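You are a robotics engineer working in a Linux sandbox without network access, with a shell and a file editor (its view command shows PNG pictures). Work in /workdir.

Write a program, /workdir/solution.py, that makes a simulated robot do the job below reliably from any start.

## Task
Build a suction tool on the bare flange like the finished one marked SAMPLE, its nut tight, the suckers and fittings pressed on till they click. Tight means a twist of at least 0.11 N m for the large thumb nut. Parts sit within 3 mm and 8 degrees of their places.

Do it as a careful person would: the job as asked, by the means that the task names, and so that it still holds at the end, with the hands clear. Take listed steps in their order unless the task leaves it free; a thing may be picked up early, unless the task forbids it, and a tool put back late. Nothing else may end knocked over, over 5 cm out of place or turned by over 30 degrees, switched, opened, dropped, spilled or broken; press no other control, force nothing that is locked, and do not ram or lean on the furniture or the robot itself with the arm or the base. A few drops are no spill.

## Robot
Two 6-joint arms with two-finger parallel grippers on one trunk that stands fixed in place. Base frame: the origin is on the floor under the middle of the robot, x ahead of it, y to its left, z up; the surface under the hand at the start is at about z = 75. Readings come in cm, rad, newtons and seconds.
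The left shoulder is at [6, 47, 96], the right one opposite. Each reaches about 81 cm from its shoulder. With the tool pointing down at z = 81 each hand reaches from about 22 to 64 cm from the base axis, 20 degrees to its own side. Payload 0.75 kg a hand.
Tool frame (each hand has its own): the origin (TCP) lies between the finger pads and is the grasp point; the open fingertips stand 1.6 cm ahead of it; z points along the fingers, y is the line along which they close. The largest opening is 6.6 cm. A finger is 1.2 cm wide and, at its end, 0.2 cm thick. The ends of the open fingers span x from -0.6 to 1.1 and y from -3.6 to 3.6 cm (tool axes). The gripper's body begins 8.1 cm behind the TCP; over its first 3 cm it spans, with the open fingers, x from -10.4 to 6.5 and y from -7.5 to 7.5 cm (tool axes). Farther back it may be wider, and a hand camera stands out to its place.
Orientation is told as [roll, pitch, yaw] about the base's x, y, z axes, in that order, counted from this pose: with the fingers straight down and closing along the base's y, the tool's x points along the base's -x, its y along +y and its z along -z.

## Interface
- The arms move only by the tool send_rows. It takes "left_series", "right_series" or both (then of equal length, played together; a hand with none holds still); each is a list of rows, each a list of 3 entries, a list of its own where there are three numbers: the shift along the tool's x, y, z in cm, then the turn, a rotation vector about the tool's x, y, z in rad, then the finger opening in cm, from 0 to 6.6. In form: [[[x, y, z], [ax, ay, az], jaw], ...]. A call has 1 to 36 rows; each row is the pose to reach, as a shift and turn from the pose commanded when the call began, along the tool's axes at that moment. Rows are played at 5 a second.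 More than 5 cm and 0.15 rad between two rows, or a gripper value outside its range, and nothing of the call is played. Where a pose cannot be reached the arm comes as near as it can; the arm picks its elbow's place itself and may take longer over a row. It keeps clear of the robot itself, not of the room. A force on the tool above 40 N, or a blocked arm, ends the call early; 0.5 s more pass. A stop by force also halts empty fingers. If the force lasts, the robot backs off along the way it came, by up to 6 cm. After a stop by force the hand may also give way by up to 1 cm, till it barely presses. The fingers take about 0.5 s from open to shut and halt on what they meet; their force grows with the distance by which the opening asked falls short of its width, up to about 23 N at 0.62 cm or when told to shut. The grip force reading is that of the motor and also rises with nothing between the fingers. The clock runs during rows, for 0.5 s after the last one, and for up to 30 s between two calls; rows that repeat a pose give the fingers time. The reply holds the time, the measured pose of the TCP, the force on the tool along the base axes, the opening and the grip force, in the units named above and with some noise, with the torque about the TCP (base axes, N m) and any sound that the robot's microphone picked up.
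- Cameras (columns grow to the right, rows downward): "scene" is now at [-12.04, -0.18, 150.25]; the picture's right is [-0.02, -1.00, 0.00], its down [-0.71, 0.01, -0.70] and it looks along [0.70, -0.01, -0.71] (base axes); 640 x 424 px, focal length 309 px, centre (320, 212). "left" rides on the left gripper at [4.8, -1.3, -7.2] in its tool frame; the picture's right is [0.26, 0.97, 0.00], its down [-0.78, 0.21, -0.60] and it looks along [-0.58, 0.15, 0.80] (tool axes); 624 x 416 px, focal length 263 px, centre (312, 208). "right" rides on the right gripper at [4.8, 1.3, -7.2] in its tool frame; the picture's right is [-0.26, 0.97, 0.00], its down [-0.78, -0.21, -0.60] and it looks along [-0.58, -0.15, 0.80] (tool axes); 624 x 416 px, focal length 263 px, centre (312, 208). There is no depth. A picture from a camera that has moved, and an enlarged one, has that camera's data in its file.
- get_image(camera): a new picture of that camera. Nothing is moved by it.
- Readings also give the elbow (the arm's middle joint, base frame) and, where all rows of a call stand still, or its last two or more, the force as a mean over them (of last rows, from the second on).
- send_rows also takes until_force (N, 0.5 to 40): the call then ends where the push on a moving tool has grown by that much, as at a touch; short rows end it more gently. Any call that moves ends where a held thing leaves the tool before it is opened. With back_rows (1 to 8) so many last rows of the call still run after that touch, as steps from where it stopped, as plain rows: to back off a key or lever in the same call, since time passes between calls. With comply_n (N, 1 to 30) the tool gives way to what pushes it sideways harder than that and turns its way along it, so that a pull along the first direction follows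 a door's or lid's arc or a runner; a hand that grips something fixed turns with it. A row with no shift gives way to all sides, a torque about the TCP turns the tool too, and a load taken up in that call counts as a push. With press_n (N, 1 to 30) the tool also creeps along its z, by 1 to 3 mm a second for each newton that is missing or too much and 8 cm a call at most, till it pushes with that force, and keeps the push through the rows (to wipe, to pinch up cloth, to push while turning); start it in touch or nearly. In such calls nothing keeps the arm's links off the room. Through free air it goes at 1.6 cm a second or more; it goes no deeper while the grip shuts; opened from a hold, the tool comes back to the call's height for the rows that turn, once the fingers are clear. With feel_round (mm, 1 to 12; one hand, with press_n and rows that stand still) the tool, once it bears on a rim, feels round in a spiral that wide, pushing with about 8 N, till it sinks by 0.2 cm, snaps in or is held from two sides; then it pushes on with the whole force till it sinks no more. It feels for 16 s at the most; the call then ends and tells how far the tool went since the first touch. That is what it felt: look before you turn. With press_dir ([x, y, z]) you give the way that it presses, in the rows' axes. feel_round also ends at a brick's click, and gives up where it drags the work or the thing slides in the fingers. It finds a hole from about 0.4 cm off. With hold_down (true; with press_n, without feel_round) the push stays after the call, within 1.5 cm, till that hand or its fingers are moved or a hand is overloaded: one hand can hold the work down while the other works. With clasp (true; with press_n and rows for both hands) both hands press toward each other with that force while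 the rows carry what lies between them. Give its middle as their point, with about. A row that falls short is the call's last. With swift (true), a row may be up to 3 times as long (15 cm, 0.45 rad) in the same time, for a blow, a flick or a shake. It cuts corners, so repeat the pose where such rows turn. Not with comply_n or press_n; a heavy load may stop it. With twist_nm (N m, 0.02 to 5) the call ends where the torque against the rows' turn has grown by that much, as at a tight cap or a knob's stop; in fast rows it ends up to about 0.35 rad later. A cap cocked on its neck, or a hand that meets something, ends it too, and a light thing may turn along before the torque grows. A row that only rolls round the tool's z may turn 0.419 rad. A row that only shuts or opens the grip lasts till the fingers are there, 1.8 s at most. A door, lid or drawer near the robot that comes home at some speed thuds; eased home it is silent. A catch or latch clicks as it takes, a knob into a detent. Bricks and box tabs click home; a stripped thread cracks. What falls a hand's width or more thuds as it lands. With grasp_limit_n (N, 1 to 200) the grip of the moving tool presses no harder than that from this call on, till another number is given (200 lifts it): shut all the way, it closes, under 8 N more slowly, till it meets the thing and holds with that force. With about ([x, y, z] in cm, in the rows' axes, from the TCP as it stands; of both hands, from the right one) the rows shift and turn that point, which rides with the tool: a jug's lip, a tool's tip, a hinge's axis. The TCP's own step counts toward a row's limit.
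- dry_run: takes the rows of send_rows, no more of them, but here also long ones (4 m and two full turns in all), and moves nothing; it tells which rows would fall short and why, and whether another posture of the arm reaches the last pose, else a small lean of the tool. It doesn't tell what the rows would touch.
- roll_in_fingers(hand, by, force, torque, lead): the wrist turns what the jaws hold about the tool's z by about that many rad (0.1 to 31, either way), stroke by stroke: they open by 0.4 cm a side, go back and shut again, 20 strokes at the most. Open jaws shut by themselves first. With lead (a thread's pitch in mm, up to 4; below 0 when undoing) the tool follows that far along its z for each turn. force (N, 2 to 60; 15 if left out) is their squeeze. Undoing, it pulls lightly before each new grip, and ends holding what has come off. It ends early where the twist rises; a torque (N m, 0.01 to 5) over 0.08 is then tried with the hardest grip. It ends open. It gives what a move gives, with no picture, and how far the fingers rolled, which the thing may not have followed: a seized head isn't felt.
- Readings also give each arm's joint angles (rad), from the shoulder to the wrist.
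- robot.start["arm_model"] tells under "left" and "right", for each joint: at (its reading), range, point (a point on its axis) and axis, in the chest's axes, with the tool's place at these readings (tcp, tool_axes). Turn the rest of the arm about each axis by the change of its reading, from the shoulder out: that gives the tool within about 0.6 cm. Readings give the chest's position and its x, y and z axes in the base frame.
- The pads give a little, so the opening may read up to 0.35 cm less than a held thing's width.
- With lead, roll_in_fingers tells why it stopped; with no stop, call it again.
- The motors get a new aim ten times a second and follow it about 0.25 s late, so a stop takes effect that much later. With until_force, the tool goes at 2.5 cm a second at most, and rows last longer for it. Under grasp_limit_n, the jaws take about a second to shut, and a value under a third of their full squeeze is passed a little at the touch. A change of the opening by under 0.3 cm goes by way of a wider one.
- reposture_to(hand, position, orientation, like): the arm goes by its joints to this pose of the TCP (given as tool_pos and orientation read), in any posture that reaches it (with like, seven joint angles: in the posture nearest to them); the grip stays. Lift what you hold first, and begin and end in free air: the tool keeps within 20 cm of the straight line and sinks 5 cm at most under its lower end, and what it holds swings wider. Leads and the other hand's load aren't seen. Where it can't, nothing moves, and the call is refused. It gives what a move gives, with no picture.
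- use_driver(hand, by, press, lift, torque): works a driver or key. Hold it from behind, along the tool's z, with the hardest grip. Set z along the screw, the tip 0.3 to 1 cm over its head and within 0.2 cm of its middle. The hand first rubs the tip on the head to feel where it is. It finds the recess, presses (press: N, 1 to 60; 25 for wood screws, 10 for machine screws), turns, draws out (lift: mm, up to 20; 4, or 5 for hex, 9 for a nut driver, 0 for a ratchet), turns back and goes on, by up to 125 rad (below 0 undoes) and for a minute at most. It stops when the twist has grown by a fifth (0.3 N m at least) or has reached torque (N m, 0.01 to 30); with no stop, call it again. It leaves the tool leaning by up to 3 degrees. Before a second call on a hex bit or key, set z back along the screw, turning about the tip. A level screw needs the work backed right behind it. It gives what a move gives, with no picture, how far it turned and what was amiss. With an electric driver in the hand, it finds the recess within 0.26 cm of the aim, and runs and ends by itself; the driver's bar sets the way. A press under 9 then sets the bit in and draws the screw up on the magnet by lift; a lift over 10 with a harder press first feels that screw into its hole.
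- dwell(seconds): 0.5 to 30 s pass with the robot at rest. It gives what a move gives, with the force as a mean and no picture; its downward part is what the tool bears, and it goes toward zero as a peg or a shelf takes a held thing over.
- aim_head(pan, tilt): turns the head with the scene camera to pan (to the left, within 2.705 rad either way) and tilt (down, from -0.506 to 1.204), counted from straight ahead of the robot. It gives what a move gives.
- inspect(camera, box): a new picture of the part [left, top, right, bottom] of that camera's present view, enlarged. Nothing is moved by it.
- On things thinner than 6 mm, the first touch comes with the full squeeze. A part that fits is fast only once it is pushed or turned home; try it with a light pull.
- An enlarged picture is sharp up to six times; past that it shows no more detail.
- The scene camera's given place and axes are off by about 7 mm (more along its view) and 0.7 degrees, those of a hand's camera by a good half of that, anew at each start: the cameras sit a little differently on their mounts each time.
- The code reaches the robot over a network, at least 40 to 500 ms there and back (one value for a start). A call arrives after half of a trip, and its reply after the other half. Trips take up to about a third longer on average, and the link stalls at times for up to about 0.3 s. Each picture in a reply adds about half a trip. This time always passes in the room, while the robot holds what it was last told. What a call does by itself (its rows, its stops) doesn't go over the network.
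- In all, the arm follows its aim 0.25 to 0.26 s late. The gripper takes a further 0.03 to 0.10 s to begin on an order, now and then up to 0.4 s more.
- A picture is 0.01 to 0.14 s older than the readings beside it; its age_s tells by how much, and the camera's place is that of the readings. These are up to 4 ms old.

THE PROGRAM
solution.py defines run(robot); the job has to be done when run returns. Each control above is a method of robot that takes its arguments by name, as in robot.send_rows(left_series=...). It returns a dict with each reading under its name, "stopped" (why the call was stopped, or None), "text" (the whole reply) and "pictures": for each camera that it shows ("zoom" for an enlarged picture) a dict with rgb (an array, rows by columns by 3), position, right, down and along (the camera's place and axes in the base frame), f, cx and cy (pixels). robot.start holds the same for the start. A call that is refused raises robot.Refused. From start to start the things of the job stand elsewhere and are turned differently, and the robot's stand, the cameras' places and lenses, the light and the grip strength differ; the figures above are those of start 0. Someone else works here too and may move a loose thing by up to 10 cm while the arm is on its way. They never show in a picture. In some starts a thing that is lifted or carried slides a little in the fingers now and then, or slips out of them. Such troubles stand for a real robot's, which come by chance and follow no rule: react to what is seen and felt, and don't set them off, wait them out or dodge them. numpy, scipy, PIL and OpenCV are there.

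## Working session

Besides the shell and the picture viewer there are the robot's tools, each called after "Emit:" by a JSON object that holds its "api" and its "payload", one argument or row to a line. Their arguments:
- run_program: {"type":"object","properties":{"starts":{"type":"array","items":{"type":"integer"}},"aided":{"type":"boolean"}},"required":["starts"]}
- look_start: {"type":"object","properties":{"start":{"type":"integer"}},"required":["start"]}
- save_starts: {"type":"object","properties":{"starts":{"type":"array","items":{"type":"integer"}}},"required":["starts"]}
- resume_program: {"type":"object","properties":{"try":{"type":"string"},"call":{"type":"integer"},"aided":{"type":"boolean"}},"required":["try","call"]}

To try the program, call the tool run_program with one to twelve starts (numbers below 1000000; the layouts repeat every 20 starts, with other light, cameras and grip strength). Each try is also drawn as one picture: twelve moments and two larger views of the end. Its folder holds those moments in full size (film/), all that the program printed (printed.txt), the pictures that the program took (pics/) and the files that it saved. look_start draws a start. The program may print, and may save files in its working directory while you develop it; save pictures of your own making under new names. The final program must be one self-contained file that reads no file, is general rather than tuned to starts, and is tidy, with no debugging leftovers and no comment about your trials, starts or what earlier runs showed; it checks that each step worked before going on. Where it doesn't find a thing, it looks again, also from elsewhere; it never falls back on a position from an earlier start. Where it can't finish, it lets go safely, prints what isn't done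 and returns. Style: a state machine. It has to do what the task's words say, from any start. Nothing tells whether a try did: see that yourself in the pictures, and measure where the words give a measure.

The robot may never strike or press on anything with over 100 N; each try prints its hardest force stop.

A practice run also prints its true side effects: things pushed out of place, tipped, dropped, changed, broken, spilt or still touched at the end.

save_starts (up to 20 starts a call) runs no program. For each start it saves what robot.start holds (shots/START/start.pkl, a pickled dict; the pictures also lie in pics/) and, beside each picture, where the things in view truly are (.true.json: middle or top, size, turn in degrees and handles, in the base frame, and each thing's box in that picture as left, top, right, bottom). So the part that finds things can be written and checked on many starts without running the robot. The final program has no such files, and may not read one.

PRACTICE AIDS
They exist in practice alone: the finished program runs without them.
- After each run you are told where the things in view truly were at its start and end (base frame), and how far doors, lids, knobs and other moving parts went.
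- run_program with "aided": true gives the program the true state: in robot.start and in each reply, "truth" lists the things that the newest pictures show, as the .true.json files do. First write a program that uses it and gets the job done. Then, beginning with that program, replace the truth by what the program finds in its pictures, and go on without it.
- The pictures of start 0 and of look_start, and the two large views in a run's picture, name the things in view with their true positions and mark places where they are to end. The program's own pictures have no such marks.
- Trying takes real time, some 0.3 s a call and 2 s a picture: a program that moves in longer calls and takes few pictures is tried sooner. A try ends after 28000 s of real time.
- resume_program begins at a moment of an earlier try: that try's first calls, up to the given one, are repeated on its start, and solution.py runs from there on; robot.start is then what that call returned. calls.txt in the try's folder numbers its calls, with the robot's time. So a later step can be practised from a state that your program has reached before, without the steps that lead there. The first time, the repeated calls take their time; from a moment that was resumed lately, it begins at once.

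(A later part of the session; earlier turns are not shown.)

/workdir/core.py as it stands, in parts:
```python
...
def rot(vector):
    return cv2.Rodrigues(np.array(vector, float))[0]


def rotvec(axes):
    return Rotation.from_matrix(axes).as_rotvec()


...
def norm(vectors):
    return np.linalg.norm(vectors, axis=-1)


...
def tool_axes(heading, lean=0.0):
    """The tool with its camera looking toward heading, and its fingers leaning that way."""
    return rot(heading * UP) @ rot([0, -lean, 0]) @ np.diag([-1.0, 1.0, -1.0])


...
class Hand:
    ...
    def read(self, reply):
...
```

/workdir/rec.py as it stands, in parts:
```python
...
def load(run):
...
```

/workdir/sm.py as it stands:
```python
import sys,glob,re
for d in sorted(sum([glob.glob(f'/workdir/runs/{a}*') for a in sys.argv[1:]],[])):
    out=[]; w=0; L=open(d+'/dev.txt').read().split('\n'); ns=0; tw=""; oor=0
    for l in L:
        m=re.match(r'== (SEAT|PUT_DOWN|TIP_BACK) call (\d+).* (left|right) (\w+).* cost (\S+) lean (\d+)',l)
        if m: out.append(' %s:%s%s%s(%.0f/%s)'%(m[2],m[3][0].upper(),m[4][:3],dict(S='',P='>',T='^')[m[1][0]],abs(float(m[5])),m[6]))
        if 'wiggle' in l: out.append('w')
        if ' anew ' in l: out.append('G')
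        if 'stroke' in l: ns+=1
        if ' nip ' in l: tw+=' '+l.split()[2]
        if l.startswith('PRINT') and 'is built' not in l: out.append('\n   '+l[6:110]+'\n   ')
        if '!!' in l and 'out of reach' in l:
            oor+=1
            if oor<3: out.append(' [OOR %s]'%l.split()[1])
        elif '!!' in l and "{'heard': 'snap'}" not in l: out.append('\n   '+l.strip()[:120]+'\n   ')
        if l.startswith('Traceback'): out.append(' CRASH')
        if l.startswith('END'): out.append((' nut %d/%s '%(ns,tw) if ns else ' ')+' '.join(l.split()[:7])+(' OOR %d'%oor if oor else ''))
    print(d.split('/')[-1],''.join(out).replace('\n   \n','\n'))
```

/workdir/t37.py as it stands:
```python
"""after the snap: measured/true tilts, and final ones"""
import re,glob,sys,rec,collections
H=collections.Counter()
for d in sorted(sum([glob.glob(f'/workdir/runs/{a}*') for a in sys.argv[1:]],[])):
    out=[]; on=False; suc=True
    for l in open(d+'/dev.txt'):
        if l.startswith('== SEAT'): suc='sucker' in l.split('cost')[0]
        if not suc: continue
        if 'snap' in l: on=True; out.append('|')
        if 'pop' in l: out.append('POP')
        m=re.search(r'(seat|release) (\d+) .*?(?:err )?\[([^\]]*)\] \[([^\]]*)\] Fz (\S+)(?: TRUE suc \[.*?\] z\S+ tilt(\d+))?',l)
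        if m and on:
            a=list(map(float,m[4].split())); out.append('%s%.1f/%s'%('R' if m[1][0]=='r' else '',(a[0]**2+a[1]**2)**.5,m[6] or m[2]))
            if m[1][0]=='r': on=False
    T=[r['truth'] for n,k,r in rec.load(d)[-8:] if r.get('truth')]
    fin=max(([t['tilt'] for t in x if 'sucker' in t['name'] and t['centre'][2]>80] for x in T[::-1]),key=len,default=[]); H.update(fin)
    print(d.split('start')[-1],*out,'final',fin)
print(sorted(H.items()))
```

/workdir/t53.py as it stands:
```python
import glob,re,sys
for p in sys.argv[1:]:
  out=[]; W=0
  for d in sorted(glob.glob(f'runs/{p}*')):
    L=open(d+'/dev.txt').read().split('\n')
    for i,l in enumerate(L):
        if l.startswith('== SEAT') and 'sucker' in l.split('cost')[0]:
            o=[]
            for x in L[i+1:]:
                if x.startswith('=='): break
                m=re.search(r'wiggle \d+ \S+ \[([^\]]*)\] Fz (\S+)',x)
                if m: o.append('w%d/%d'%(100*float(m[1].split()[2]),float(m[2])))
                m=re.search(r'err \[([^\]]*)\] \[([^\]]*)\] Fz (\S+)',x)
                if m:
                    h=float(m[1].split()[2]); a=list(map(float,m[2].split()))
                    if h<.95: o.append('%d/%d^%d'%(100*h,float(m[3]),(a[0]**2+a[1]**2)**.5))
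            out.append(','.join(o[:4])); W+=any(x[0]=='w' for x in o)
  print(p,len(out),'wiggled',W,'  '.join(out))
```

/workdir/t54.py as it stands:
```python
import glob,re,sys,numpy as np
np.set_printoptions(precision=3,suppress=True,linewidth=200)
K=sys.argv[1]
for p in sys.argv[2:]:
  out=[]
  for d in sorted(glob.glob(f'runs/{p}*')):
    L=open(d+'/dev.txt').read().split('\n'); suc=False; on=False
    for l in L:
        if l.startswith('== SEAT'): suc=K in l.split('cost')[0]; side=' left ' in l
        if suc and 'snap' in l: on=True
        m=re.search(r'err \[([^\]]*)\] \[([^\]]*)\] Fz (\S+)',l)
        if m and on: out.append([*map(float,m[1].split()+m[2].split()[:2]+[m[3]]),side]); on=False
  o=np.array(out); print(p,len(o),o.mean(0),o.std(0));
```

Emit:
{"api": "run_program", "payload": {
  "starts": [113,114,115,116,117,118,119,120,129,149,83,84],
  "aided": true
}}

```text
start 113: the program ran to its end; ended at 806 s after 607 calls; force stops 0; side effects: none; picture: runs/043_start113/film.png
truly, at the start (base frame, cm): bare tool flange middle [48.7, -8.2, 78.9], turned -119.0 degrees; red collar middle [37.1, -2.4, 76.2], turned 107.0 degrees; black cross arm middle [46.5, 16.8, 76.6], turned 53.0 degrees; white cross arm middle [32.1, -22.9, 76.1], turned -103.0 degrees; large thumb nut middle [41.8, 5.8, 75.7], turned 29.0 degrees; black hose fitting middle [29.9, -6.6, 76.2], turned -154.0 degrees; brass silencer middle [46.8, -39.9, 76.3], turned 108.0 degrees; blue sucker middle [28.7, 3.8, 76.1], turned -151.0 degrees; blue sucker middle [30.7, -1.4, 76.1], turned -92.0 degrees; blue sucker middle [38.6, -8.0, 76.1], turned 165.0 degrees; blue sucker middle [42.5, -31.7, 76.1], turned 124.0 degrees; small wooden holder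 middle [49.5, -27.0, 75.5], turned -90.0 degrees; short test block middle [60.0, -35.0, 78.7], turned -93.0 degrees; middle test block middle [68.0, -33.5, 79.5], turned -88.0 degrees; power switch middle [69.2, -43.2, 79.8], turned to 20.0 degrees (shut 0.0, open 20.0)
truly, at the end (base frame, cm): bare tool flange middle [32.8, 15.2, 78.9], turned 177.0 degrees; black cross arm middle [32.8, 15.2, 80.6], turned -4.0 degrees; white cross arm middle [32.8, 15.2, 81.1], turned -93.0 degrees; large thumb nut middle [32.8, 15.2, 81.7], turned -34.0 degrees; black hose fitting middle [36.5, 18.0, 77.1], turned -36.0 degrees; brass silencer middle [29.3, 18.3, 77.1], turned 120.0 degrees; blue sucker middle [38.4, 14.8, 82.5], turned 177.0 degrees; blue sucker middle [27.2, 15.5, 82.5], turned -41.0 degrees; blue sucker middle [33.1, 20.8, 82.6], turned 165.0 degrees; blue sucker middle [32.5, 9.6, 82.5], turned 137.0 degrees; small wooden holder middle [49.5, -27.0, 75.5], turned -90.0 degrees; short test block middle [60.0, -35.0, 78.7], turned -93.0 degrees
truly, parts that move: power switch turns from 0 (shut) to 20 (open) degrees: 20 at the start, 20 to 20 on the way, 20 at the end; parts scale tare button slides from 0 (shut) to 2 (open) mm: -0 at the start, -0 to -0 on the way, -0 at the end; down button slides from 0 (shut) to 3 (open) mm: -0 at the start, -0 to -0 on the way, -0 at the end; probe button slides from 0 (shut) to 3 (open) mm: -0 at the start, -0 to -0 on the way, -0 at the end

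start 114: the program ran to its end; ended at 909 s after 576 calls; force stops 0; side effects: none; picture: runs/043_start114/film.png
truly, at the start (base frame, cm): bare tool flange middle [34.8, 15.4, 78.9], turned -102.0 degrees; red collar middle [51.3, 22.7, 76.2], turned 164.0 degrees; black cross arm middle [33.7, 33.6, 76.6], turned -102.0 degrees; white cross arm middle [48.9, 2.6, 76.1], turned -172.0 degrees; large thumb nut middle [33.4, -8.1, 75.7], turned -82.0 degrees; black hose fitting middle [43.8, -4.8, 76.2], turned -15.0 degrees; brass silencer middle [45.5, -16.0, 76.3], turned 124.0 degrees; blue sucker middle [50.8, 31.5, 76.1], turned -9.0 degrees; blue sucker middle [45.8, 14.2, 76.1], turned -74.0 degrees; blue sucker middle [44.2, 8.5, 76.1], turned -155.0 degrees; blue sucker middle [35.1, 4.9, 76.1], turned -157.0 degrees; small wooden holder middle [49.5, -7.0, 75.5], turned -90.0 degrees; short test block middle [60.0, -15.0, 78.7], turned -93.0 degrees; middle test block middle [68.0, -13.5, 79.5], turned -88.0 degrees; power switch middle [69.2, -23.2, 79.8], turned to 20.0 degrees (shut 0.0, open 20.0); down button middle [68.8, -27.7, 79.8], slid to -0.0 (shut 0.0, open 0.3)
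truly, at the end (base frame, cm): bare tool flange middle [31.9, 3.0, 78.9], turned -125.0 degrees; red collar middle [31.9, 2.9, 77.8], turned 97.0 degrees; black cross arm middle [31.9, 2.9, 80.6], turned 54.0 degrees; white cross arm middle [31.9, 2.9, 81.1], turned -35.0 degrees; large thumb nut middle [31.9, 3.0, 81.7], turned -159.0 degrees; black hose fitting middle [31.5, 7.6, 77.1], turned -36.0 degrees; brass silencer middle [27.4, 1.8, 77.1], turned 102.0 degrees; blue sucker middle [35.2, 7.5, 82.5], turned -103.0 degrees; blue sucker middle [28.6, -1.6, 82.5], turned 15.0 degrees; blue sucker middle [27.4, 6.2, 82.5], turned -147.0 degrees; blue sucker middle [36.5, -0.3, 82.5], turned -58.0 degrees; usb stick middle [56.4, -46.7, 75.4], turned -20.0 degrees
truly, parts that move: power switch turns from 0 (shut) to 20 (open) degrees: 20 at the start, 20 to 20 on the way, 20 at the end; down button slides from 0 (shut) to 3 (open) mm: -0 at the start, -0 to -0 on the way, -0 at the end; parts scale tare button slides from 0 (shut) to 2 (open) mm: -0 at the start, -0 to -0 on the way, -0 at the end; speed dial turns from 0 (shut) to 70 (open) degrees: 70 at the start, 70 to 70 on the way, 70 at the end

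start 115: the program ran to its end; ended at 811 s after 592 calls; force stops 0; side effects: none; picture: runs/043_start115/film.png
truly, at the start (base frame, cm): bare tool flange middle [56.5, 3.2, 78.9], turned 159.0 degrees; red collar middle [39.9, 8.7, 76.2], turned -118.0 degrees; black cross arm middle [47.2, 20.5, 76.6], turned -49.0 degrees; white cross arm middle [42.2, -16.7, 76.1], turned 131.0 degrees; large thumb nut middle [49.9, -7.1, 75.7], turned 106.0 degrees; black hose fitting middle [34.1, 1.6, 76.2], turned -69.0 degrees; blue sucker middle [52.9, 34.7, 76.1], turned -171.0 degrees; blue sucker middle [40.5, 1.8, 76.1], turned -150.0 degrees; blue sucker middle [42.8, -5.6, 76.1], turned 131.0 degrees; blue sucker middle [55.0, -23.1, 76.1], turned 173.0 degrees; small wooden holder middle [54.5, -12.0, 75.5], turned -90.0 degrees; short test block middle [65.0, -20.0, 78.7], turned -93.0 degrees
truly, at the end (base frame, cm): bare tool flange middle [36.2, -1.2, 78.9], turned 179.0 degrees; black cross arm middle [36.2, -1.2, 80.6], turned 0.0 degrees; white cross arm middle [36.2, -1.2, 81.1], turned 91.0 degrees; large thumb nut middle [36.2, -1.2, 81.7], turned 136.0 degrees; black hose fitting middle [39.9, 1.7, 77.1], turned -146.0 degrees; brass silencer middle [32.7, 1.8, 77.1], turned -32.0 degrees; blue sucker middle [30.6, -1.2, 82.5], turned -154.0 degrees; blue sucker middle [36.2, 4.4, 82.5], turned 158.0 degrees; blue sucker middle [36.3, -6.8, 82.5], turned 172.0 degrees; blue sucker middle [41.8, -1.3, 82.5], turned -109.0 degrees
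truly, parts that move: parts scale tare button slides from 0 (shut) to 2 (open) mm: -0 at the start, -0 to -0 on the way, -0 at the end; power switch turns from 0 (shut) to 20 (open) degrees: 20 at the start, 20 to 20 on the way, 20 at the end

start 116: the program ran to its end; ended at 1040 s after 588 calls; force stops 0; side effects: none; picture: runs/043_start116/film.png
truly, at the start (base frame, cm): bare tool flange middle [50.8, 0.7, 78.9], turned 177.0 degrees; red collar middle [46.2, 8.9, 76.2], turned 5.0 degrees; black cross arm middle [37.6, 11.8, 76.6], turned 117.0 degrees; white cross arm middle [39.0, -14.0, 76.1], turned -90.0 degrees; large thumb nut middle [34.2, -8.3, 75.7], turned 47.0 degrees; black hose fitting middle [50.8, -8.9, 76.2], turned 2.0 degrees; brass silencer middle [43.0, -7.7, 76.3], turned 157.0 degrees; blue sucker middle [62.4, -3.0, 76.1], turned 59.0 degrees; blue sucker middle [52.9, 12.4, 76.1], turned 138.0 degrees; blue sucker middle [37.6, -0.5, 76.1], turned -70.0 degrees; blue sucker middle [48.1, -13.9, 76.1], turned -103.0 degrees; small wooden holder middle [54.5, -17.0, 75.5], turned -90.0 degrees
truly, at the end (base frame, cm): bare tool flange middle [34.0, -0.8, 78.9], turned 146.0 degrees; red collar middle [34.0, -0.8, 77.8], turned -47.0 degrees; black cross arm middle [34.0, -0.8, 80.6], turned 145.0 degrees; white cross arm middle [34.0, -0.9, 81.1], turned -124.0 degrees; large thumb nut middle [34.0, -0.8, 81.7], turned 0.0 degrees; black hose fitting middle [38.7, -0.3, 77.1], turned -90.0 degrees; blue sucker middle [38.6, -4.0, 82.5], turned 145.0 degrees; blue sucker middle [29.4, 2.4, 82.5], turned 61.0 degrees; blue sucker middle [37.2, 3.8, 82.5], turned -130.0 degrees; blue sucker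 middle [30.9, -5.5, 82.5], turned -103.0 degrees
truly, parts that move: parts scale tare button slides from 0 (shut) to 2 (open) mm: -0 at the start, -0 to -0 on the way, -0 at the end

start 117: the program ran to its end; ended at 945 s after 554 calls; force stops 0; side effects: none; picture: runs/043_start117/film.png
truly, at the start (base frame, cm): bare tool flange middle [41.7, 0.3, 78.9], turned 27.0 degrees; red collar middle [46.2, 11.1, 76.2], turned 74.0 degrees; black cross arm middle [36.4, 24.1, 76.6], turned 62.0 degrees; white cross arm middle [34.0, -10.2, 76.1], turned -11.0 degrees; large thumb nut middle [27.4, 6.3, 75.7], turned 41.0 degrees; black hose fitting middle [24.5, -4.1, 76.2], turned 25.0 degrees; brass silencer middle [29.4, -28.1, 76.3], turned -50.0 degrees; blue sucker middle [47.4, 19.7, 76.1], turned 158.0 degrees; blue sucker middle [38.7, 14.3, 76.1], turned -1.0 degrees; blue sucker middle [24.4, -17.3, 76.1], turned -10.0 degrees; blue sucker middle [36.4, -20.4, 76.1], turned 179.0 degrees; small wooden holder middle [44.5, -17.0, 75.5], turned -90.0 degrees; short test block middle [55.0, -25.0, 78.7], turned -93.0 degrees; middle test block middle [63.0, -23.5, 79.5], turned -88.0 degrees; power switch middle [64.2, -33.2, 79.8], turned to 20.0 degrees (shut 0.0, open 20.0); down button middle [63.8, -37.7, 79.8], slid to -0.0 (shut 0.0, open 0.3)
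truly, at the end (base frame, cm): bare tool flange middle [33.8, 2.9, 78.9], turned -4.0 degrees; red collar middle [33.8, 2.9, 77.8], turned 25.0 degrees; black cross arm middle [33.9, 2.9, 80.6], turned 177.0 degrees; white cross arm middle [33.9, 2.9, 81.1], turned 87.0 degrees; large thumb nut middle [33.8, 2.9, 81.7], turned -23.0 degrees; black hose fitting middle [30.0, 0.2, 77.1], turned -112.0 degrees; brass silencer middle [37.2, -0.4, 77.1], turned 66.0 degrees; blue sucker middle [39.4, 2.6, 82.5], turned -14.0 degrees; blue sucker middle [34.2, 8.5, 82.5], turned -5.0 degrees; blue sucker middle [28.3, 3.2, 82.5], turned 171.0 degrees; blue sucker middle [33.6, -2.7, 82.5], turned -138.0 degrees; usb stick middle [51.4, -56.7, 75.4], turned -20.0 degrees; short test block middle [55.0, -25.0, 78.7], turned -93.0 degrees; small wooden holder middle [44.5, -17.0, 75.5], turned -90.0 degrees; down button middle [63.8, -37.7, 79.8], slid to -0.0 (shut 0.0, open 0.3); speed dial middle [64.2, -45.3, 80.4], turned to 70.0 degrees (shut 0.0, open 70.0)
truly, parts that move: power switch turns from 0 (shut) to 20 (open) degrees: 20 at the start, 20 to 20 on the way, 20 at the end; down button slides from 0 (shut) to 3 (open) mm: -0 at the start, -0 to -0 on the way, -0 at the end; probe button slides from 0 (shut) to 3 (open) mm: -0 at the start, -0 to -0 on the way, -0 at the end; speed dial turns from 0 (shut) to 70 (open) degrees: 70 at the start, 70 to 70 on the way, 70 at the end; parts scale tare button slides from 0 (shut) to 2 (open) mm: -0 at the start, -0 to -0 on the way, -0 at the end

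start 118: the program ran to its end; ended at 705 s after 521 calls; force stops 0; side effects: none; picture: runs/043_start118/film.png
truly, at the start (base frame, cm): bare tool flange middle [45.9, -4.6, 78.9], turned 165.0 degrees; red collar middle [30.5, -2.2, 76.2], turned 147.0 degrees; black cross arm middle [33.8, 7.5, 76.6], turned 10.0 degrees; white cross arm middle [33.7, -32.9, 76.1], turned 163.0 degrees; large thumb nut middle [45.9, -13.9, 75.7], turned -160.0 degrees; black hose fitting middle [24.0, -14.4, 76.2], turned 34.0 degrees; brass silencer middle [30.6, -9.3, 76.3], turned -123.0 degrees; blue sucker middle [47.8, 11.9, 76.1], turned -71.0 degrees; blue sucker middle [44.6, 5.3, 76.1], turned 5.0 degrees; blue sucker middle [25.1, -8.9, 76.1], turned -134.0 degrees; blue sucker middle [33.8, -14.8, 76.1], turned -166.0 degrees; small wooden holder middle [44.5, -27.0, 75.5], turned -90.0 degrees; short test block middle [55.0, -35.0, 78.7], turned -93.0 degrees; middle test block middle [63.0, -33.5, 79.5], turned -88.0 degrees
truly, at the end (base frame, cm): bare tool flange middle [33.3, -3.2, 78.9], turned 150.0 degrees; red collar middle [33.2, -3.2, 77.8], turned 132.0 degrees; black cross arm middle [33.3, -3.2, 80.6], turned -29.0 degrees; white cross arm middle [33.3, -3.2, 81.1], turned -120.0 degrees; large thumb nut middle [33.3, -3.2, 81.7], turned -172.0 degrees; black hose fitting middle [37.9, -2.4, 77.1], turned 34.0 degrees; blue sucker middle [28.4, -0.5, 82.5], turned -53.0 degrees; blue sucker middle [36.1, 1.6, 82.5], turned -70.0 degrees; blue sucker middle [38.2, -5.9, 82.5], turned -26.0 degrees; blue sucker middle [30.5, -8.1, 82.5], turned 155.0 degrees; small wooden holder middle [44.5, -27.0, 75.5], turned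 -90.0 degrees; short test block middle [55.0, -35.0, 78.7], turned -93.0 degrees; down button middle [63.8, -47.7, 79.8], slid to -0.0 (shut 0.0, open 0.3); middle test block middle [63.0, -33.5, 79.5], turned -88.0 degrees; power switch middle [64.2, -43.2, 79.8], turned to 20.0 degrees (shut 0.0, open 20.0); probe button middle [64.1, -51.0, 79.8], slid to -0.0 (shut 0.0, open 0.3)
truly, parts that move: power switch turns from 0 (shut) to 20 (open) degrees: 20 at the start, 20 to 20 on the way, 20 at the end; down button slides from 0 (shut) to 3 (open) mm: -0 at the start, -0 to -0 on the way, -0 at the end; parts scale tare button slides from 0 (shut) to 2 (open) mm: -0 at the start, -0 to -0 on the way, -0 at the end; probe button slides from 0 (shut) to 3 (open) mm: -0 at the start, -0 to -0 on the way, -0 at the end

start 119: the program ran to its end; ended at 746 s after 550 calls; force stops 0; side effects: none; picture: runs/043_start119/film.png
truly, at the start (base frame, cm): bare tool flange middle [42.4, 9.9, 78.9], turned -92.0 degrees; red collar middle [33.2, 18.3, 76.2], turned -165.0 degrees; black cross arm middle [30.0, 34.2, 76.6], turned 83.0 degrees; white cross arm middle [25.7, -12.0, 76.1], turned -75.0 degrees; large thumb nut middle [38.3, -12.3, 75.7], turned 74.0 degrees; black hose fitting middle [32.7, -7.0, 76.2], turned -3.0 degrees; brass silencer middle [24.0, 15.1, 76.3], turned -116.0 degrees; blue sucker middle [45.9, 22.7, 76.1], turned 27.0 degrees; blue sucker middle [26.5, 10.6, 76.1], turned 102.0 degrees; blue sucker middle [31.1, 1.6, 76.1], turned 38.0 degrees; blue sucker middle [32.6, 23.1, 76.1], turned -94.0 degrees; small wooden holder middle [44.5, -7.0, 75.5], turned -90.0 degrees; short test block middle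 [55.0, -15.0, 78.7], turned -93.0 degrees; middle test block middle [63.0, -13.5, 79.5], turned -88.0 degrees; power switch middle [64.2, -23.2, 79.8], turned to 20.0 degrees (shut 0.0, open 20.0); tall test block middle [71.0, -15.0, 80.5], turned -82.0 degrees
truly, at the end (base frame, cm): bare tool flange middle [32.2, 1.9, 78.9], turned -101.0 degrees; red collar middle [32.2, 1.9, 77.8], turned -175.0 degrees; black cross arm middle [32.1, 1.9, 80.6], turned 78.0 degrees; white cross arm middle [32.1, 1.9, 81.1], turned 169.0 degrees; large thumb nut middle [32.2, 1.9, 81.7], turned 49.0 degrees; black hose fitting middle [29.9, 6.0, 77.1], turned -133.0 degrees; brass silencer middle [28.5, -1.1, 77.1], turned -46.0 degrees; blue sucker middle [33.3, 7.4, 82.5], turned -46.0 degrees; blue sucker middle [26.7, 3.0, 82.5], turned 105.0 degrees; blue sucker middle [31.0, -3.6, 82.5], turned 56.0 degrees; blue sucker middle [37.6, 0.8, 82.5], turned 117.0 degrees; usb stick middle [51.4, -46.7, 75.4], turned -20.0 degrees; speed dial middle [64.2, -35.3, 80.4], turned to 70.0 degrees (shut 0.0, open 70.0); probe button middle [64.1, -31.0, 79.8], slid to -0.0 (shut 0.0, open 0.3); down button middle [63.8, -27.7, 79.8], slid to -0.0 (shut 0.0, open 0.3)
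truly, parts that move: power switch turns from 0 (shut) to 20 (open) degrees: 20 at the start, 20 to 20 on the way, 20 at the end; speed dial turns from 0 (shut) to 70 (open) degrees: 70 at the start, 70 to 70 on the way, 70 at the end; probe button slides from 0 (shut) to 3 (open) mm: -0 at the start, -0 to -0 on the way, -0 at the end; down button slides from 0 (shut) to 3 (open) mm: -0 at the start, -0 to -0 on the way, -0 at the end; parts scale tare button slides from 0 (shut) to 2 (open) mm: -0 at the start, -0 to -0 on the way, -0 at the end

start 120: the program ran to its end; ended at 994 s after 639 calls; force stops 0; side effects: none; picture: runs/043_start120/film.png
truly, at the start (base frame, cm): bare tool flange middle [45.8, 4.5, 78.9], turned -97.0 degrees; red collar middle [42.7, -5.0, 76.2], turned 96.0 degrees; black cross arm middle [41.2, 20.7, 76.6], turned 124.0 degrees; white cross arm middle [35.3, 2.0, 76.1], turned -82.0 degrees; large thumb nut middle [51.5, -4.6, 75.7], turned -123.0 degrees; black hose fitting middle [44.4, -22.9, 76.2], turned 72.0 degrees; brass silencer middle [45.0, -9.1, 76.3], turned -160.0 degrees; blue sucker middle [28.8, 0.8, 76.1], turned -83.0 degrees; blue sucker middle [51.2, 14.6, 76.1], turned 141.0 degrees; blue sucker middle [31.6, -9.2, 76.1], turned 78.0 degrees; blue sucker middle [30.5, -20.5, 76.1], turned -99.0 degrees; small wooden holder middle [49.5, -17.0, 75.5], turned -90.0 degrees
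truly, at the end (base frame, cm): bare tool flange middle [36.9, 5.3, 78.9], turned -134.0 degrees; red collar middle [36.9, 5.2, 77.8], turned 157.0 degrees; black cross arm middle [36.9, 5.2, 80.6], turned 47.0 degrees; white cross arm middle [36.9, 5.2, 81.1], turned -44.0 degrees; large thumb nut middle [36.9, 5.3, 81.7], turned -88.0 degrees; black hose fitting middle [37.3, 9.9, 77.1], turned -69.0 degrees; brass silencer middle [32.3, 4.7, 77.1], turned 115.0 degrees; blue sucker middle [40.8, 9.3, 82.5], turned 163.0 degrees; blue sucker middle [32.9, 9.1, 82.5], turned 114.0 degrees; blue sucker middle [41.0, 1.4, 82.5], turned 100.0 degrees; blue sucker middle [33.1, 1.1, 82.5], turned -113.0 degrees; usb stick middle [56.4, -56.7, 75.4], turned -20.0 degrees; small wooden holder middle [49.5, -17.0, 75.5], turned -90.0 degrees; short test block middle [60.0, -25.0, 78.7], turned -93.0 degrees
truly, parts that move: parts scale tare button slides from 0 (shut) to 2 (open) mm: -0 at the start, -0 to -0 on the way, -0 at the end; power switch turns from 0 (shut) to 20 (open) degrees: 20 at the start, 20 to 20 on the way, 20 at the end

start 129: the program ran to its end; ended at 1015 s after 567 calls; force stops 0; side effects: none; picture: runs/043_start129/film.png
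truly, at the start (base frame, cm): bare tool flange middle [35.1, 9.3, 78.9], turned -170.0 degrees; red collar middle [22.9, 6.9, 76.2], turned 55.0 degrees; black cross arm middle [48.8, 4.1, 76.6], turned -96.0 degrees; white cross arm middle [29.3, -14.1, 76.1], turned -63.0 degrees; large thumb nut middle [25.0, 16.0, 75.7], turned 144.0 degrees; black hose fitting middle [22.0, -2.6, 76.2], turned -3.0 degrees; brass silencer middle [26.9, -24.3, 76.3], turned -163.0 degrees; blue sucker middle [30.1, 31.2, 76.1], turned -21.0 degrees; blue sucker middle [39.3, 20.5, 76.1], turned -160.0 degrees; blue sucker middle [35.2, -0.5, 76.1], turned 90.0 degrees; blue sucker middle [33.7, 19.2, 76.1], turned 56.0 degrees; small wooden holder middle [39.5, -12.0, 75.5], turned -90.0 degrees; short test block middle [50.0, -20.0, 78.7], turned -93.0 degrees; middle test block middle [58.0, -18.5, 79.5], turned -88.0 degrees; power switch middle [59.2, -28.2, 79.8], turned to 20.0 degrees (shut 0.0, open 20.0); tall test block middle [66.0, -20.0, 80.5], turned -82.0 degrees
truly, at the end (base frame, cm): bare tool flange middle [33.7, 1.1, 78.9], turned -178.0 degrees; red collar middle [33.7, 1.0, 77.8], turned 176.0 degrees; black cross arm middle [33.7, 1.1, 80.6], turned -177.0 degrees; white cross arm middle [33.7, 1.1, 81.1], turned -88.0 degrees; large thumb nut middle [33.7, 1.1, 81.7], turned 55.0 degrees; black hose fitting middle [37.2, 4.2, 77.1], turned 60.0 degrees; brass silencer middle [30.0, 3.9, 77.1], turned 138.0 degrees; blue sucker middle [39.3, 1.3, 82.6], turned 133.0 degrees; blue sucker middle [33.6, 6.7, 82.5], turned 161.0 degrees; blue sucker middle [33.9, -4.5, 82.5], turned 83.0 degrees; blue sucker middle [28.1, 0.8, 82.5], turned 72.0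 degrees; usb stick middle [46.4, -51.7, 75.4], turned -20.0 degrees; speed dial middle [59.2, -40.3, 80.4], turned to 70.0 degrees (shut 0.0, open 70.0); probe button middle [59.1, -36.0, 79.8], slid to -0.0 (shut 0.0, open 0.3); short test block middle [50.0, -20.0, 78.7], turned -93.0 degrees; cycle button middle [62.0, -35.7, 79.8], slid to -0.0 (shut 0.0, open 0.3)
truly, parts that move: power switch turns from 0 (shut) to 20 (open) degrees: 20 at the start, 20 to 20 on the way, 20 at the end; speed dial turns from 0 (shut) to 70 (open) degrees: 70 at the start, 70 to 70 on the way, 70 at the end; up button slides from 0 (shut) to 3 (open) mm: -0 at the start, -0 to -0 on the way, -0 at the end; emergency stop slides from 0 (shut) to 7 (open) mm: 0 at the start, 0 to 0 on the way, 0 at the end; probe button slides from 0 (shut) to 3 (open) mm: -0 at the start, -0 to -0 on the way, -0 at the end; down button slides from 0 (shut) to 3 (open) mm: -0 at the start, -0 to -0 on the way, -0 at the end; parts scale tare button slides from 0 (shut) to 2 (open) mm: -0 at the start, -0 to -0 on the way, -0 at the end; cycle button slides from 0 (shut) to 3 (open) mm: -0 at the start, -0 to -0 on the way, -0 at the end

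start 149: the program ran to its end; ended at 712 s after 527 calls; force stops 0; side effects: none; picture: runs/043_start149/film.png
truly, at the start (base frame, cm): bare tool flange middle [35.1, 9.3, 78.9], turned -170.0 degrees; red collar middle [22.9, 6.9, 76.2], turned 55.0 degrees; black cross arm middle [48.8, 4.1, 76.6], turned -96.0 degrees; white cross arm middle [29.3, -14.1, 76.1], turned -63.0 degrees; large thumb nut middle [25.0, 16.0, 75.7], turned 144.0 degrees; black hose fitting middle [22.0, -2.6, 76.2], turned -3.0 degrees; brass silencer middle [27.0, -24.2, 76.3], turned -163.0 degrees; blue sucker middle [30.1, 31.2, 76.1], turned -21.0 degrees; blue sucker middle [39.3, 20.5, 76.1], turned -160.0 degrees; blue sucker middle [35.2, -0.5, 76.1], turned 90.0 degrees; blue sucker middle [33.7, 19.3, 76.1], turned 56.0 degrees; small wooden holder middle [39.5, -12.0, 75.5], turned -90.0 degrees; short test block middle [50.0, -20.0, 78.7], turned -93.0 degrees; lid middle [78.0, 32.0, 96.0], turned -90.0 degrees; middle test block middle [58.0, -18.5, 79.5], turned -88.0 degrees; water bottle middle [78.0, 32.0, 85.6], turned -90.0 degrees
truly, at the end (base frame, cm): bare tool flange middle [33.0, 0.7, 78.9], turned -173.0 degrees; red collar middle [33.0, 0.7, 77.8], turned -177.0 degrees; black cross arm middle [33.0, 0.7, 80.6], turned 7.0 degrees; white cross arm middle [33.0, 0.7, 81.1], turned -84.0 degrees; large thumb nut middle [33.0, 0.7, 81.7], turned 94.0 degrees; black hose fitting middle [36.2, 4.1, 77.1], turned 63.0 degrees; brass silencer middle [29.1, 3.3, 77.1], turned 142.0 degrees; blue sucker middle [38.6, 1.4, 82.5], turned -103.0 degrees; blue sucker middle [32.4, 6.3, 82.5], turned 147.0 degrees; blue sucker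 middle [33.6, -4.8, 82.5], turned 44.0 degrees; blue sucker middle [27.5, 0.0, 82.5], turned 79.0 degrees; usb stick middle [46.4, -51.7, 75.4], turned -20.0 degrees; speed dial middle [59.2, -40.3, 80.4], turned to 70.0 degrees (shut 0.0, open 70.0); probe button middle [59.1, -36.0, 79.8], slid to -0.0 (shut 0.0, open 0.3); down button middle [58.8, -32.7, 79.8], slid to -0.0 (shut 0.0, open 0.3); short test block middle [50.0, -20.0, 78.7], turned -93.0 degrees
truly, parts that move: power switch turns from 0 (shut) to 20 (open) degrees: 20 at the start, 20 to 20 on the way, 20 at the end; speed dial turns from 0 (shut) to 70 (open) degrees: 70 at the start, 70 to 70 on the way, 70 at the end; probe button slides from 0 (shut) to 3 (open) mm: -0 at the start, -0 to -0 on the way, -0 at the end; down button slides from 0 (shut) to 3 (open) mm: -0 at the start, -0 to -0 on the way, -0 at the end; parts scale tare button slides from 0 (shut) to 2 (open) mm: -0 at the start, -0 to -0 on the way, -0 at the end

start 83: the program ran to its end; ended at 977 s after 572 calls; force stops 0; side effects: none; picture: runs/043_start83/film.png
truly, at the start (base frame, cm): bare tool flange middle [45.9, -9.7, 78.9], turned 109.0 degrees; red collar middle [27.9, -5.0, 76.2], turned 95.0 degrees; black cross arm middle [43.4, 20.6, 76.6], turned -77.0 degrees; white cross arm middle [29.6, -13.6, 76.1], turned 3.0 degrees; large thumb nut middle [37.2, 1.3, 75.7], turned -102.0 degrees; black hose fitting middle [31.6, -18.3, 76.2], turned 100.0 degrees; brass silencer middle [34.1, -37.3, 76.3], turned -145.0 degrees; blue sucker middle [36.8, 17.7, 76.1], turned 138.0 degrees; blue sucker middle [36.1, 11.6, 76.1], turned -90.0 degrees; blue sucker middle [45.7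, 8.0, 76.1], turned 99.0 degrees; blue sucker middle [31.5, -27.6, 76.1], turned -175.0 degrees; small wooden holder middle [44.5, -22.0, 75.5], turned -90.0 degrees; short test block middle [55.0, -30.0, 78.7], turned -93.0 degrees; middle test block middle [63.0, -28.5, 79.5], turned -88.0 degrees
truly, at the end (base frame, cm): bare tool flange middle [34.0, 2.5, 78.9], turned 89.0 degrees; red collar middle [34.0, 2.5, 77.8], turned 95.0 degrees; black cross arm middle [34.0, 2.5, 80.6], turned -89.0 degrees; white cross arm middle [34.0, 2.5, 81.1], turned -1.0 degrees; large thumb nut middle [34.0, 2.5, 81.7], turned -151.0 degrees; black hose fitting middle [36.9, -1.1, 77.1], turned 159.0 degrees; brass silencer middle [37.1, 6.1, 77.1], turned 78.0 degrees; blue sucker middle [28.4, 2.6, 82.5], turned 169.0 degrees; blue sucker middle [34.0, 8.1, 82.5], turned -23.0 degrees; blue sucker middle [39.6, 2.5, 82.5], turned 67.0 degrees; blue sucker middle [34.1, -3.1, 82.5], turned -128.0 degrees; short test block middle [55.0, -30.0, 78.7], turned -93.0 degrees; small wooden holder middle [44.5, -22.0, 75.5], turned -90.0 degrees; usb stick middle [51.4, -61.7, 75.4], turned -20.0 degrees; down button middle [63.7, -42.7, 79.8], slid to -0.0 (shut 0.0, open 0.3); probe button middle [64.1, -46.0, 79.8], slid to -0.0 (shut 0.0, open 0.3)
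truly, parts that move: down button slides from 0 (shut) to 3 (open) mm: -0 at the start, -0 to -0 on the way, -0 at the end; probe button slides from 0 (shut) to 3 (open) mm: -0 at the start, -0 to -0 on the way, -0 at the end; parts scale tare button slides from 0 (shut) to 2 (open) mm: -0 at the start, -0 to -0 on the way, -0 at the end; power switch turns from 0 (shut) to 20 (open) degrees: 20 at the start, 20 to 20 on the way, 20 at the end; speed dial turns from 0 (shut) to 70 (open) degrees: 70 at the start, 70 to 70 on the way, 70 at the end

start 84: the program ran to its end; ended at 771 s after 531 calls; force stops 0; side effects: none; picture: runs/043_start84/film.png
truly, at the start (base frame, cm): bare tool flange middle [41.3, 5.1, 78.9], turned 36.0 degrees; red collar middle [33.9, 17.7, 76.2], turned -5.0 degrees; black cross arm middle [29.4, 33.1, 76.6], turned 138.0 degrees; white cross arm middle [25.8, -15.2, 76.1], turned -97.0 degrees; large thumb nut middle [22.9, 0.6, 75.7], turned 164.0 degrees; black hose fitting middle [23.0, 20.9, 76.2], turned -40.0 degrees; brass silencer middle [22.4, -5.7, 76.3], turned 114.0 degrees; blue sucker middle [45.4, 18.5, 76.1], turned 166.0 degrees; blue sucker middle [27.7, 21.7, 76.1], turned 84.0 degrees; blue sucker middle [21.8, 6.2, 76.1], turned 24.0 degrees; blue sucker middle [33.2, -5.3, 76.1], turned 161.0 degrees; small wooden holder middle [39.5, -7.0, 75.5], turned -90.0 degrees; short test block middle [50.0, -15.0, 78.7], turned -93.0 degrees; middle test block middle [58.0, -13.5, 79.5], turned -88.0 degrees; power switch middle [59.2, -23.2, 79.8], turned to 20.0 degrees (shut 0.0, open 20.0); tall test block middle [66.0, -15.0, 80.5], turned -82.0 degrees
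truly, at the end (base frame, cm): bare tool flange middle [33.4, 5.5, 78.9], turned 24.0 degrees; red collar middle [33.4, 5.4, 77.8], turned -24.0 degrees; black cross arm middle [33.4, 5.5, 80.6], turned 24.0 degrees; white cross arm middle [33.4, 5.5, 81.1], turned 114.0 degrees; large thumb nut middle [33.4, 5.5, 81.7], turned -81.0 degrees; black hose fitting middle [31.3, 1.3, 77.1], turned 167.0 degrees; brass silencer middle [37.9, 4.2, 77.1], turned 139.0 degrees; blue sucker middle [31.1, 10.6, 82.5], turned 93.0 degrees; blue sucker middle [38.5, 7.8, 82.5], turned -30.0 degrees; blue sucker middle [35.7, 0.4, 82.5], turned -57.0 degrees; blue sucker middle [28.3, 3.2, 82.5], turned 137.0 degrees; usb stick middle [46.4, -46.7, 75.4], turned -20.0 degrees; speed dial middle [59.2, -35.3, 80.4], turned to 70.0 degrees (shut 0.0, open 70.0); probe button middle [59.1, -31.0, 79.8], slid to -0.0 (shut 0.0, open 0.3); down button middle [58.7, -27.7, 79.8], slid to -0.0 (shut 0.0, open 0.3); cycle button middle [62.0, -30.7, 79.8], slid to -0.0 (shut 0.0, open 0.3)
truly, parts that move: power switch turns from 0 (shut) to 20 (open) degrees: 20 at the start, 20 to 20 on the way, 20 at the end; speed dial turns from 0 (shut) to 70 (open) degrees: 70 at the start, 70 to 70 on the way, 70 at the end; probe button slides from 0 (shut) to 3 (open) mm: -0 at the start, -0 to -0 on the way, -0 at the end; down button slides from 0 (shut) to 3 (open) mm: -0 at the start, -0 to -0 on the way, -0 at the end; cycle button slides from 0 (shut) to 3 (open) mm: -0 at the start, -0 to -0 on the way, -0 at the end; parts scale tare button slides from 0 (shut) to 2 (open) mm: -0 at the start, -0 to -0 on the way, -0 at the end
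```

```bash
cd /workdir && python3 sm.py 043 | sed 's/ [0-9.]*\/[0-9]* [0-9.]*\/[0-9]*$//' | cut -c1-330; python3 t37.py 043 | sed 's/|.*final/final/' | tr '\n' ' '; python3 t53.py 043 | cut -c1-30; python3 t54.py sucker 043 | tail -1; for d in runs/043*; do grep " nip " $d/dev.txt | tail -1 | cut -c1-200; done
```

```text
043_start113  45:Rfla>(2/30) 63:Lhos(0/8) 90:Rsil(1/18) 121:Lred(1/7)wwww 162:Lbla(1/8) 199:Rwhi>(0/7) 217:Lwhi(1/8) 248:Lthu(0/1)w 468:Lsuc(1/23) 500:Rsuc(1/23) 539:Lsuc(0/1) 577:Lsuc(0/1) nut 8/ 0.16 0.18 END call 607 t 806.0 real 923
043_start114  44:Rsuc>(0/8) 62:Lfla>(0/1) 80:Rhos(1/8)w 107:Rsil(0/1)w
   144 pull test True
    157:Lred(1/2) 182:Lbla(1/0) 213:Lwhi>(0/7) 230:Lwhi(1/1)w 268:Rthu(0/3) 437:Rsuc(0/1) 479:Lsuc(0/2)w 516:Lsuc(0/0) 551:Lsuc(0/2) nut 7/ 0.19 END call 576 t 908.4 real 977
043_start115  46:Lsuc>(0/7) 65:Rsuc>(1/4) 83:Lhos>(0/0) 100:Lfla>(1/29) 119:Lhos(1/0)w 154:Lsil(0/6) 179:Lred(1/7) 204:Lbla(1/1) 242:Rwhi(1/0) 276:Rthu(0/7) 431:Rsuc(0/15) 467:Lsuc(0/2)
   502 pull test True
    517:Lsuc(0/0) 560:Rsuc(0/2) nut 7/ 0.19 END call 592 t 811.3 real 914
043_start116  45:Lbla>(0/1)
   !! 46 {'stopped': 'stopped in row 11 (left hand): the held thing left the tool; the commanded pose is now the measured o
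   46 PUT_DOWN: stopped in row 11 (left hand): the held thing left the tool; the commanded pose is now the 
    68:Lsuc>(0/7) 86:Lfla>(1/22) 106:Rhos(4/15)
   140 pull test True
    152:Rsil(1/2)w 178:Lred(1/7)
   199 examined PLAN [39.76 18.28] t0 [0.67 0.65 0.65] TRUE bla [39.3, 17.7] z75.0 tilt0 yaw135.0
    208:Lbla(1/0) 242:Rwhi(1/1) 276:Rthu(0/7)w 443:Rsuc(3/44)ww 486:Lsuc(0/16) 521:Lsuc(0/3) 553:Rsuc(0/2)w nut 7/ 0.17 END call 588 t 1039.8 real 1124
043_start117  46:Lfla>(0/8) 64:Rhos(0/0) 88:Rsil(0/8)w 115:Lred(1/1) 140:Lbla(1/8)wwwwww 199:Rwhi(4/1) 236:Lthu(0/0) 413:Rsuc(0/8)w 452:Lsuc(0/2) 495:Lsuc(0/2) 524:Rsuc(0/1) nut 7/ 0.16 END call 554 t 944.4 real 1001
043_start118  45:Rred>(0/0) 62:Rfla>(0/7) 79:Rhos(1/7)w 109:Rsil(0/1) 134:Rred(1/0) 165:Lbla(1/0)w
   197 examined PLAN [ 34.5  -33.15] t0 [0.78 0.77 0.69] TRUE whi [33.7, -32.9] z75.0 tilt0 yaw163.0
    206:Rwhi(4/1) 241:Rthu(0/1)w 400:Rsuc(0/8) 432:Lsuc(0/8) 464:Lsuc(0/0)w 494:Rsuc(0/4) nut 7/ 0.26 END call 521 t 705.2 real 840
043_start119  44:Rsuc>(0/0) 62:Lfla>(0/0) 80:Rhos(0/7) 104:Lsil(0/7)w 128:Lred(1/1)w 160:Lbla(1/1) 199:Rwhi(4/0)
   !! 200 {'stopped': 'stopped in row 8 (right hand): the held thing left the tool; the commanded pose is now the measured 
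   200 SEAT: stopped in row 8 (right hand): the held thing left the tool; the commanded pose is now the mea
   230 examined PLAN [ 26.84 -12.29] t0 [0.87 0.87 0.87] TRUE whi [25.7, -12.0] z75.0 tilt0 yaw-75.0
    239:Rwhi(1/0) 271:Rthu(0/1)w 421:Lsuc(0/7) 451:Lsuc(0/1)w 482:Lsuc(0/1)w 515:Rsuc(0/1) nut 7/ 0.26 END call 550 t 746.0 real 853
043_start120 
   38 PICK: the white cross arm is not where it was seen
   52 examined PLAN [38.1  -7.18] t0 [0.83 0.83 0.83] TRUE whi [36.9, -6.7] z75.0 tilt0 yaw-82.0
    62:Lwhi>(0/7)
   !! 63 {'stopped': 'stopped in row 15 (left hand): the held thing left the tool; the commanded pose is now the measured o
   63 PUT_DOWN: stopped in row 15 (left hand): the held thing left the tool; the commanded pose is now the 
   80 examined PLAN [36.6   3.01] t0 [0.72 0.71 0.71] TRUE whi [35.4, 3.5] z75.0 tilt0 yaw-61.0
    89:Lwhi>(0/1) 106:Lfla>(0/7) 126:Rhos(8/15)ww
   !! 149 {'heard': 'pop'}
    159:Lhos(0/0)
   184 pull test True
    197:Rsil(1/1)ww 224:Rred(1/9) 253:Lbla(1/1)ww 296:Lwhi(1/1) 329:Rthu(2/14)w 516:Rsuc(0/15) 546:Lsuc(0/1) 579:Lsuc(0/7) 609:Rsuc(0/2)w nut 7/ 0.19 END call 639 t 994.0 real 1061
043_start129  45:Rsuc>(0/0) 65:Lfla>(0/0) 82:Lhos(0/7)w 109:Rsil(0/0) 133:Lred(1/1)w 164:Lbla(7/8)w 205:Rwhi(4/0) 238:Lthu(0/1) 421:Lsuc(0/15)ww 455:Rsuc(0/7) 499:Lsuc(0/1) 533:Lsuc(0/2) nut 7/ 0.17 END call 567 t 1014.4 real 1103
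043_start149  44:Rsuc>(0/1) 64:Lfla>(0/0) 81:Lhos(1/15) 107:Rsil(0/1) 133:Lred(1/1) 159:Lbla(4/15) 194:Rwhi(1/0)ww 234:Lthu(0/1) 394:Lsuc(0/7)w 428:Rsuc(0/2)w 465:Lsuc(0/1) 497:Lsuc(0/1) nut 7/ 0.2 END call 527 t 711.5 real 853
043_start83  46:Lthu>(0/7) 64:Rfla>(0/7) 81:Rhos(0/0) 104:Rsil(1/7)w 131:Rred(1/8) 157:Lbla(1/1)w 194:Rwhi(4/0)w 230:Lthu(0/0)w 406:Lsuc(4/2)
   433 PICK: the sucker is not where it was seen
   447 examined PLAN [39.98 11.47] t0 [0.81 0.8  0.22] TRUE suc [39.8, 11.6] z75.0 tilt0 yaw106.0
   451 examined PLAN [37.14 17.65] t0 [0.81 0.81 0.25] TRUE suc [36.8, 17.7] z75.0 tilt0 yaw138.0
   456 examined PLAN [ 31.5  -28.01] t0 [0.81 0.81 0.24] TRUE suc [31.5, -27.6] z75.0 tilt0 yaw-175.0
    466:Lsuc(0/7) 498:Lsuc(0/1)ww 542:Rsuc(0/2)w nut 7/ 0.17 END call 572 t 977.0 real 1022
043_start84  45:Lfla>(0/0) 62:Lhos(1/15)w 92:Lsil(1/15) 118:Lred(1/2) 146:Lbla(1/1)w 184:Rwhi(2/0)ww 228:Lthu(0/8)w 402:Rsuc(0/15) 438:Lsuc(0/7) 468:Lsuc(0/2) 504:Rsuc(0/3) nut 7/ 0.16 END call 531 t 770.6 real 915
113 final [1, 1, 1, 2] 114 final [0, 1, 1, 0] 115 final [2, 1, 1, 2] 116 final [1, 1, 1, 2] 117 final [0, 0, 1, 3] 118 final [1, 1, 1, 2] 119 final [0, 2, 1, 1] 120 final [1, 0, 0, 1] 129 final [2, 1, 1, 0] 149 final [1, 2, 1, 1] 83 final [1, 0, 1, 0] 84 final [0, 1, 1, 0] [(0, 12), (1, 27), (2, 8), (3, 1)] 043 48 wiggled 12 52/6^2  59/3
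043 47 [ 0.021  0.006 -0.096  0.819 -0.066  2.13   0.617] [0.041 0.04  0.091 1.724 0.822 1.487 0.486]
    nip 455 0.18 Fz 5.3 w 2.38 -2.0:0.31 [0.23] -1.9:0.31 [0.18] -1.8:0.22 [0.18] -1.7:0.26 [0.19] -1.6:0.34 [0.29] -1.5:0.35 [0.30]
    nip 422 0.19 Fz 5.0 w 2.37 1.8:0.30 [0.23] 1.9:0.33 [0.26] 2.1:0.39 [0.28]
    nip 418 0.19 Fz 6.2 w 2.34 1.9:0.26 [0.24] 2.0:0.11 [0.05]
    nip 428 0.17 Fz 5.6 w 2.38 2.2:0.25 [0.23] 2.3:0.32 [0.25] 2.4:0.37 [0.24]
    nip 399 0.16 Fz 9.4 w 2.38 1.8:0.28 [0.23] 1.9:0.31 [0.23]
    nip 387 0.26 Fz 7.5 w 2.32 2.2:0.36 [0.31] 2.3:0.42 [0.33]
    nip 408 0.26 Fz 8.5 w 2.38 1.1:0.38 [0.34] 1.2:0.25 [0.20]
    nip 502 0.19 Fz 5.1 w 2.34 1.9:0.24 [0.23] 2.0:0.25 [0.23]
    nip 407 0.17 Fz 8.4 w 2.31 1.8:0.28 [0.24] 1.9:0.30 [0.22]
    nip 381 0.2 Fz 6.3 w 2.32 1.1:0.28 [0.24] 1.2:0.30 [0.26]
    nip 391 0.17 Fz 9.3 w 2.38 1.4:0.31 [0.27] 1.5:0.33 [0.24]
    nip 388 0.16 Fz 7.9 w 2.36 1.1:0.21 [0.14] 1.2:0.27 [0.16] 1.3:0.23 [0.19] 1.4:0.17 [0.13] 1.5:0.09 [0.07] 1.6:0.26 [0.19] 1.7:0.34 [0.23]
```

```bash
cd /workdir && cat > t57.py <<'E'
import sys,glob,pickle,re,numpy as np
from core import *
X=[];Y=[]
for d in sorted(sum([glob.glob(f'runs/{a}*') for a in sys.argv[1:]],[])):
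    L=[];f=open(d+'/log.pkl','rb')
    while True:
        try: L.append(pickle.load(f))
        except EOFError: break
    T=open(d+'/dev.txt').read()
    a=int(re.findall(r'== TIGHTEN call (\d+)',T)[-1]); nips=re.findall(r' nip (\d+) (\S+)',T); b=int(nips[-1][0])
    side=[k for k in L[b][1] if 'series' in k][0][:-7]
    cmd=None; rows=[]
    for i in range(a,b+1):
        n,kw,r=L[i]
        if n!='send_rows' or side+'_series' not in kw: continue
        R=Rotation.from_euler('xyz',r[side+'_orientation']).as_matrix()@tool_axes(0)
        last=kw[side+'_series'][-1]
        cmd=R if cmd is None else cmd@rot(last[1])
        rows.append((i,rotvec(R.T@cmd)[2],r[side+'_wrist_torque'][2],last[2],last[1][2],len(kw[side+'_series']),norm(np.array(last[0]))))
    rows=np.array(rows)
    still=(rows[:,5]==1)&(abs(rows[:,4])<1e-6)&(rows[:,6]<1e-6)
    free=rows[still&(rows[:,3]>0)][3:12]; base=free[:,1].mean(); bt=free[:,2].mean()
    nip=rows[still&(rows[:,3]==0)]; allg=rows[(rows[:,3]==0)&(abs(rows[:,4]-.11)<.03)]
    X+=list(nip[:,1]-base);Y+=list(nip[:,2]-bt)
    yaws=re.findall(r'TRUE fla .*yaw(\S+)',T[T.rfind('== TIGHTEN'):].split('== PICK')[0])
    print(d[9:],'read',nips[-1][1],'lag still max %.4f'%(nip[:,1]-base).max(),'after step %.4f'%((allg[:,1]-base).max() if len(allg) else 0),'free sd %.4f'%free[:,1].std(),'flange turned',(float(yaws[-1])-float(yaws[0])+180)%360-180)
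X=np.array(X);Y=np.array(Y);k=X@Y/(X@X);print('Nm/rad',k,np.polyfit(X,Y,1),'resid',(Y-k*X).std())
E
python3 t57.py 043 042 038
```

```text
start77 read 0.28 lag still max 0.0208 after step 0.0208 free sd 0.0032 flange turned -8.0
start78 read 0.21 lag still max 0.0118 after step 0.0118 free sd 0.0010 flange turned -3.0
start79 read 0.24 lag still max 0.0210 after step 0.0220 free sd 0.0019 flange turned -28.0
start80 read 0.25 lag still max 0.0111 after step 0.0131 free sd 0.0010 flange turned -12.0
start81 read 0.16 lag still max 0.0062 after step 0.0062 free sd 0.0005 flange turned -21.0
start82 read 0.2 lag still max 0.0038 after step 0.0058 free sd 0.0022 flange turned -20.0
start940003 read 0.29 lag still max 0.0207 after step 0.0227 free sd 0.0010 flange turned -13.0
start940008 read 0.25 lag still max 0.0132 after step 0.0132 free sd 0.0025 flange turned -19.0
start960003 read 0.22 lag still max 0.0100 after step 0.0100 free sd 0.0032 flange turned -19.0
start960009 read 0.24 lag still max 0.0175 after step 0.0195 free sd 0.0031 flange turned -17.0
start960014 read 0.24 lag still max 0.0140 after step 0.0170 free sd 0.0024 flange turned -25.0
start960016 read 0.27 lag still max 0.0199 after step 0.0209 free sd 0.0003 flange turned -15.0
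start113 read 0.18 lag still max 0.0097 after step 0.0096 free sd 0.0016 flange turned -65.0
start114 read 0.19 lag still max 0.0122 after step 0.0132 free sd 0.0012 flange turned -26.0
start115 read 0.19 lag still max 0.0147 after step 0.0141 free sd 0.0012 flange turned -8.0
start116 read 0.17 lag still max 0.0102 after step 0.0122 free sd 0.0031 flange turned -28.0
start117 read 0.16 lag still max 0.0109 after step 0.0119 free sd 0.0013 flange turned -31.0
start118 read 0.26 lag still max 0.0144 after step 0.0163 free sd 0.0013 flange turned -15.0
start119 read 0.26 lag still max 0.0061 after step 0.0081 free sd 0.0021 flange turned -8.0
start120 read 0.19 lag still max 0.0069 after step 0.0089 free sd 0.0017 flange turned -14.0
start129 read 0.17 lag still max 0.0065 after step 0.0065 free sd 0.0022 flange turned -6.0
start149 read 0.2 lag still max 0.0074 after step 0.0074 free sd 0.0022 flange turned -1.0
start83 read 0.17 lag still max 0.0021 after step 0.0041 free sd 0.0019 flange turned -20.0
start84 read 0.16 lag still max 0.0114 after step 0.0134 free sd 0.0008 flange turned -11.0
Nm/rad 15.473761955055982 [8.30638508 0.08653954] resid 0.07076423881768507
```

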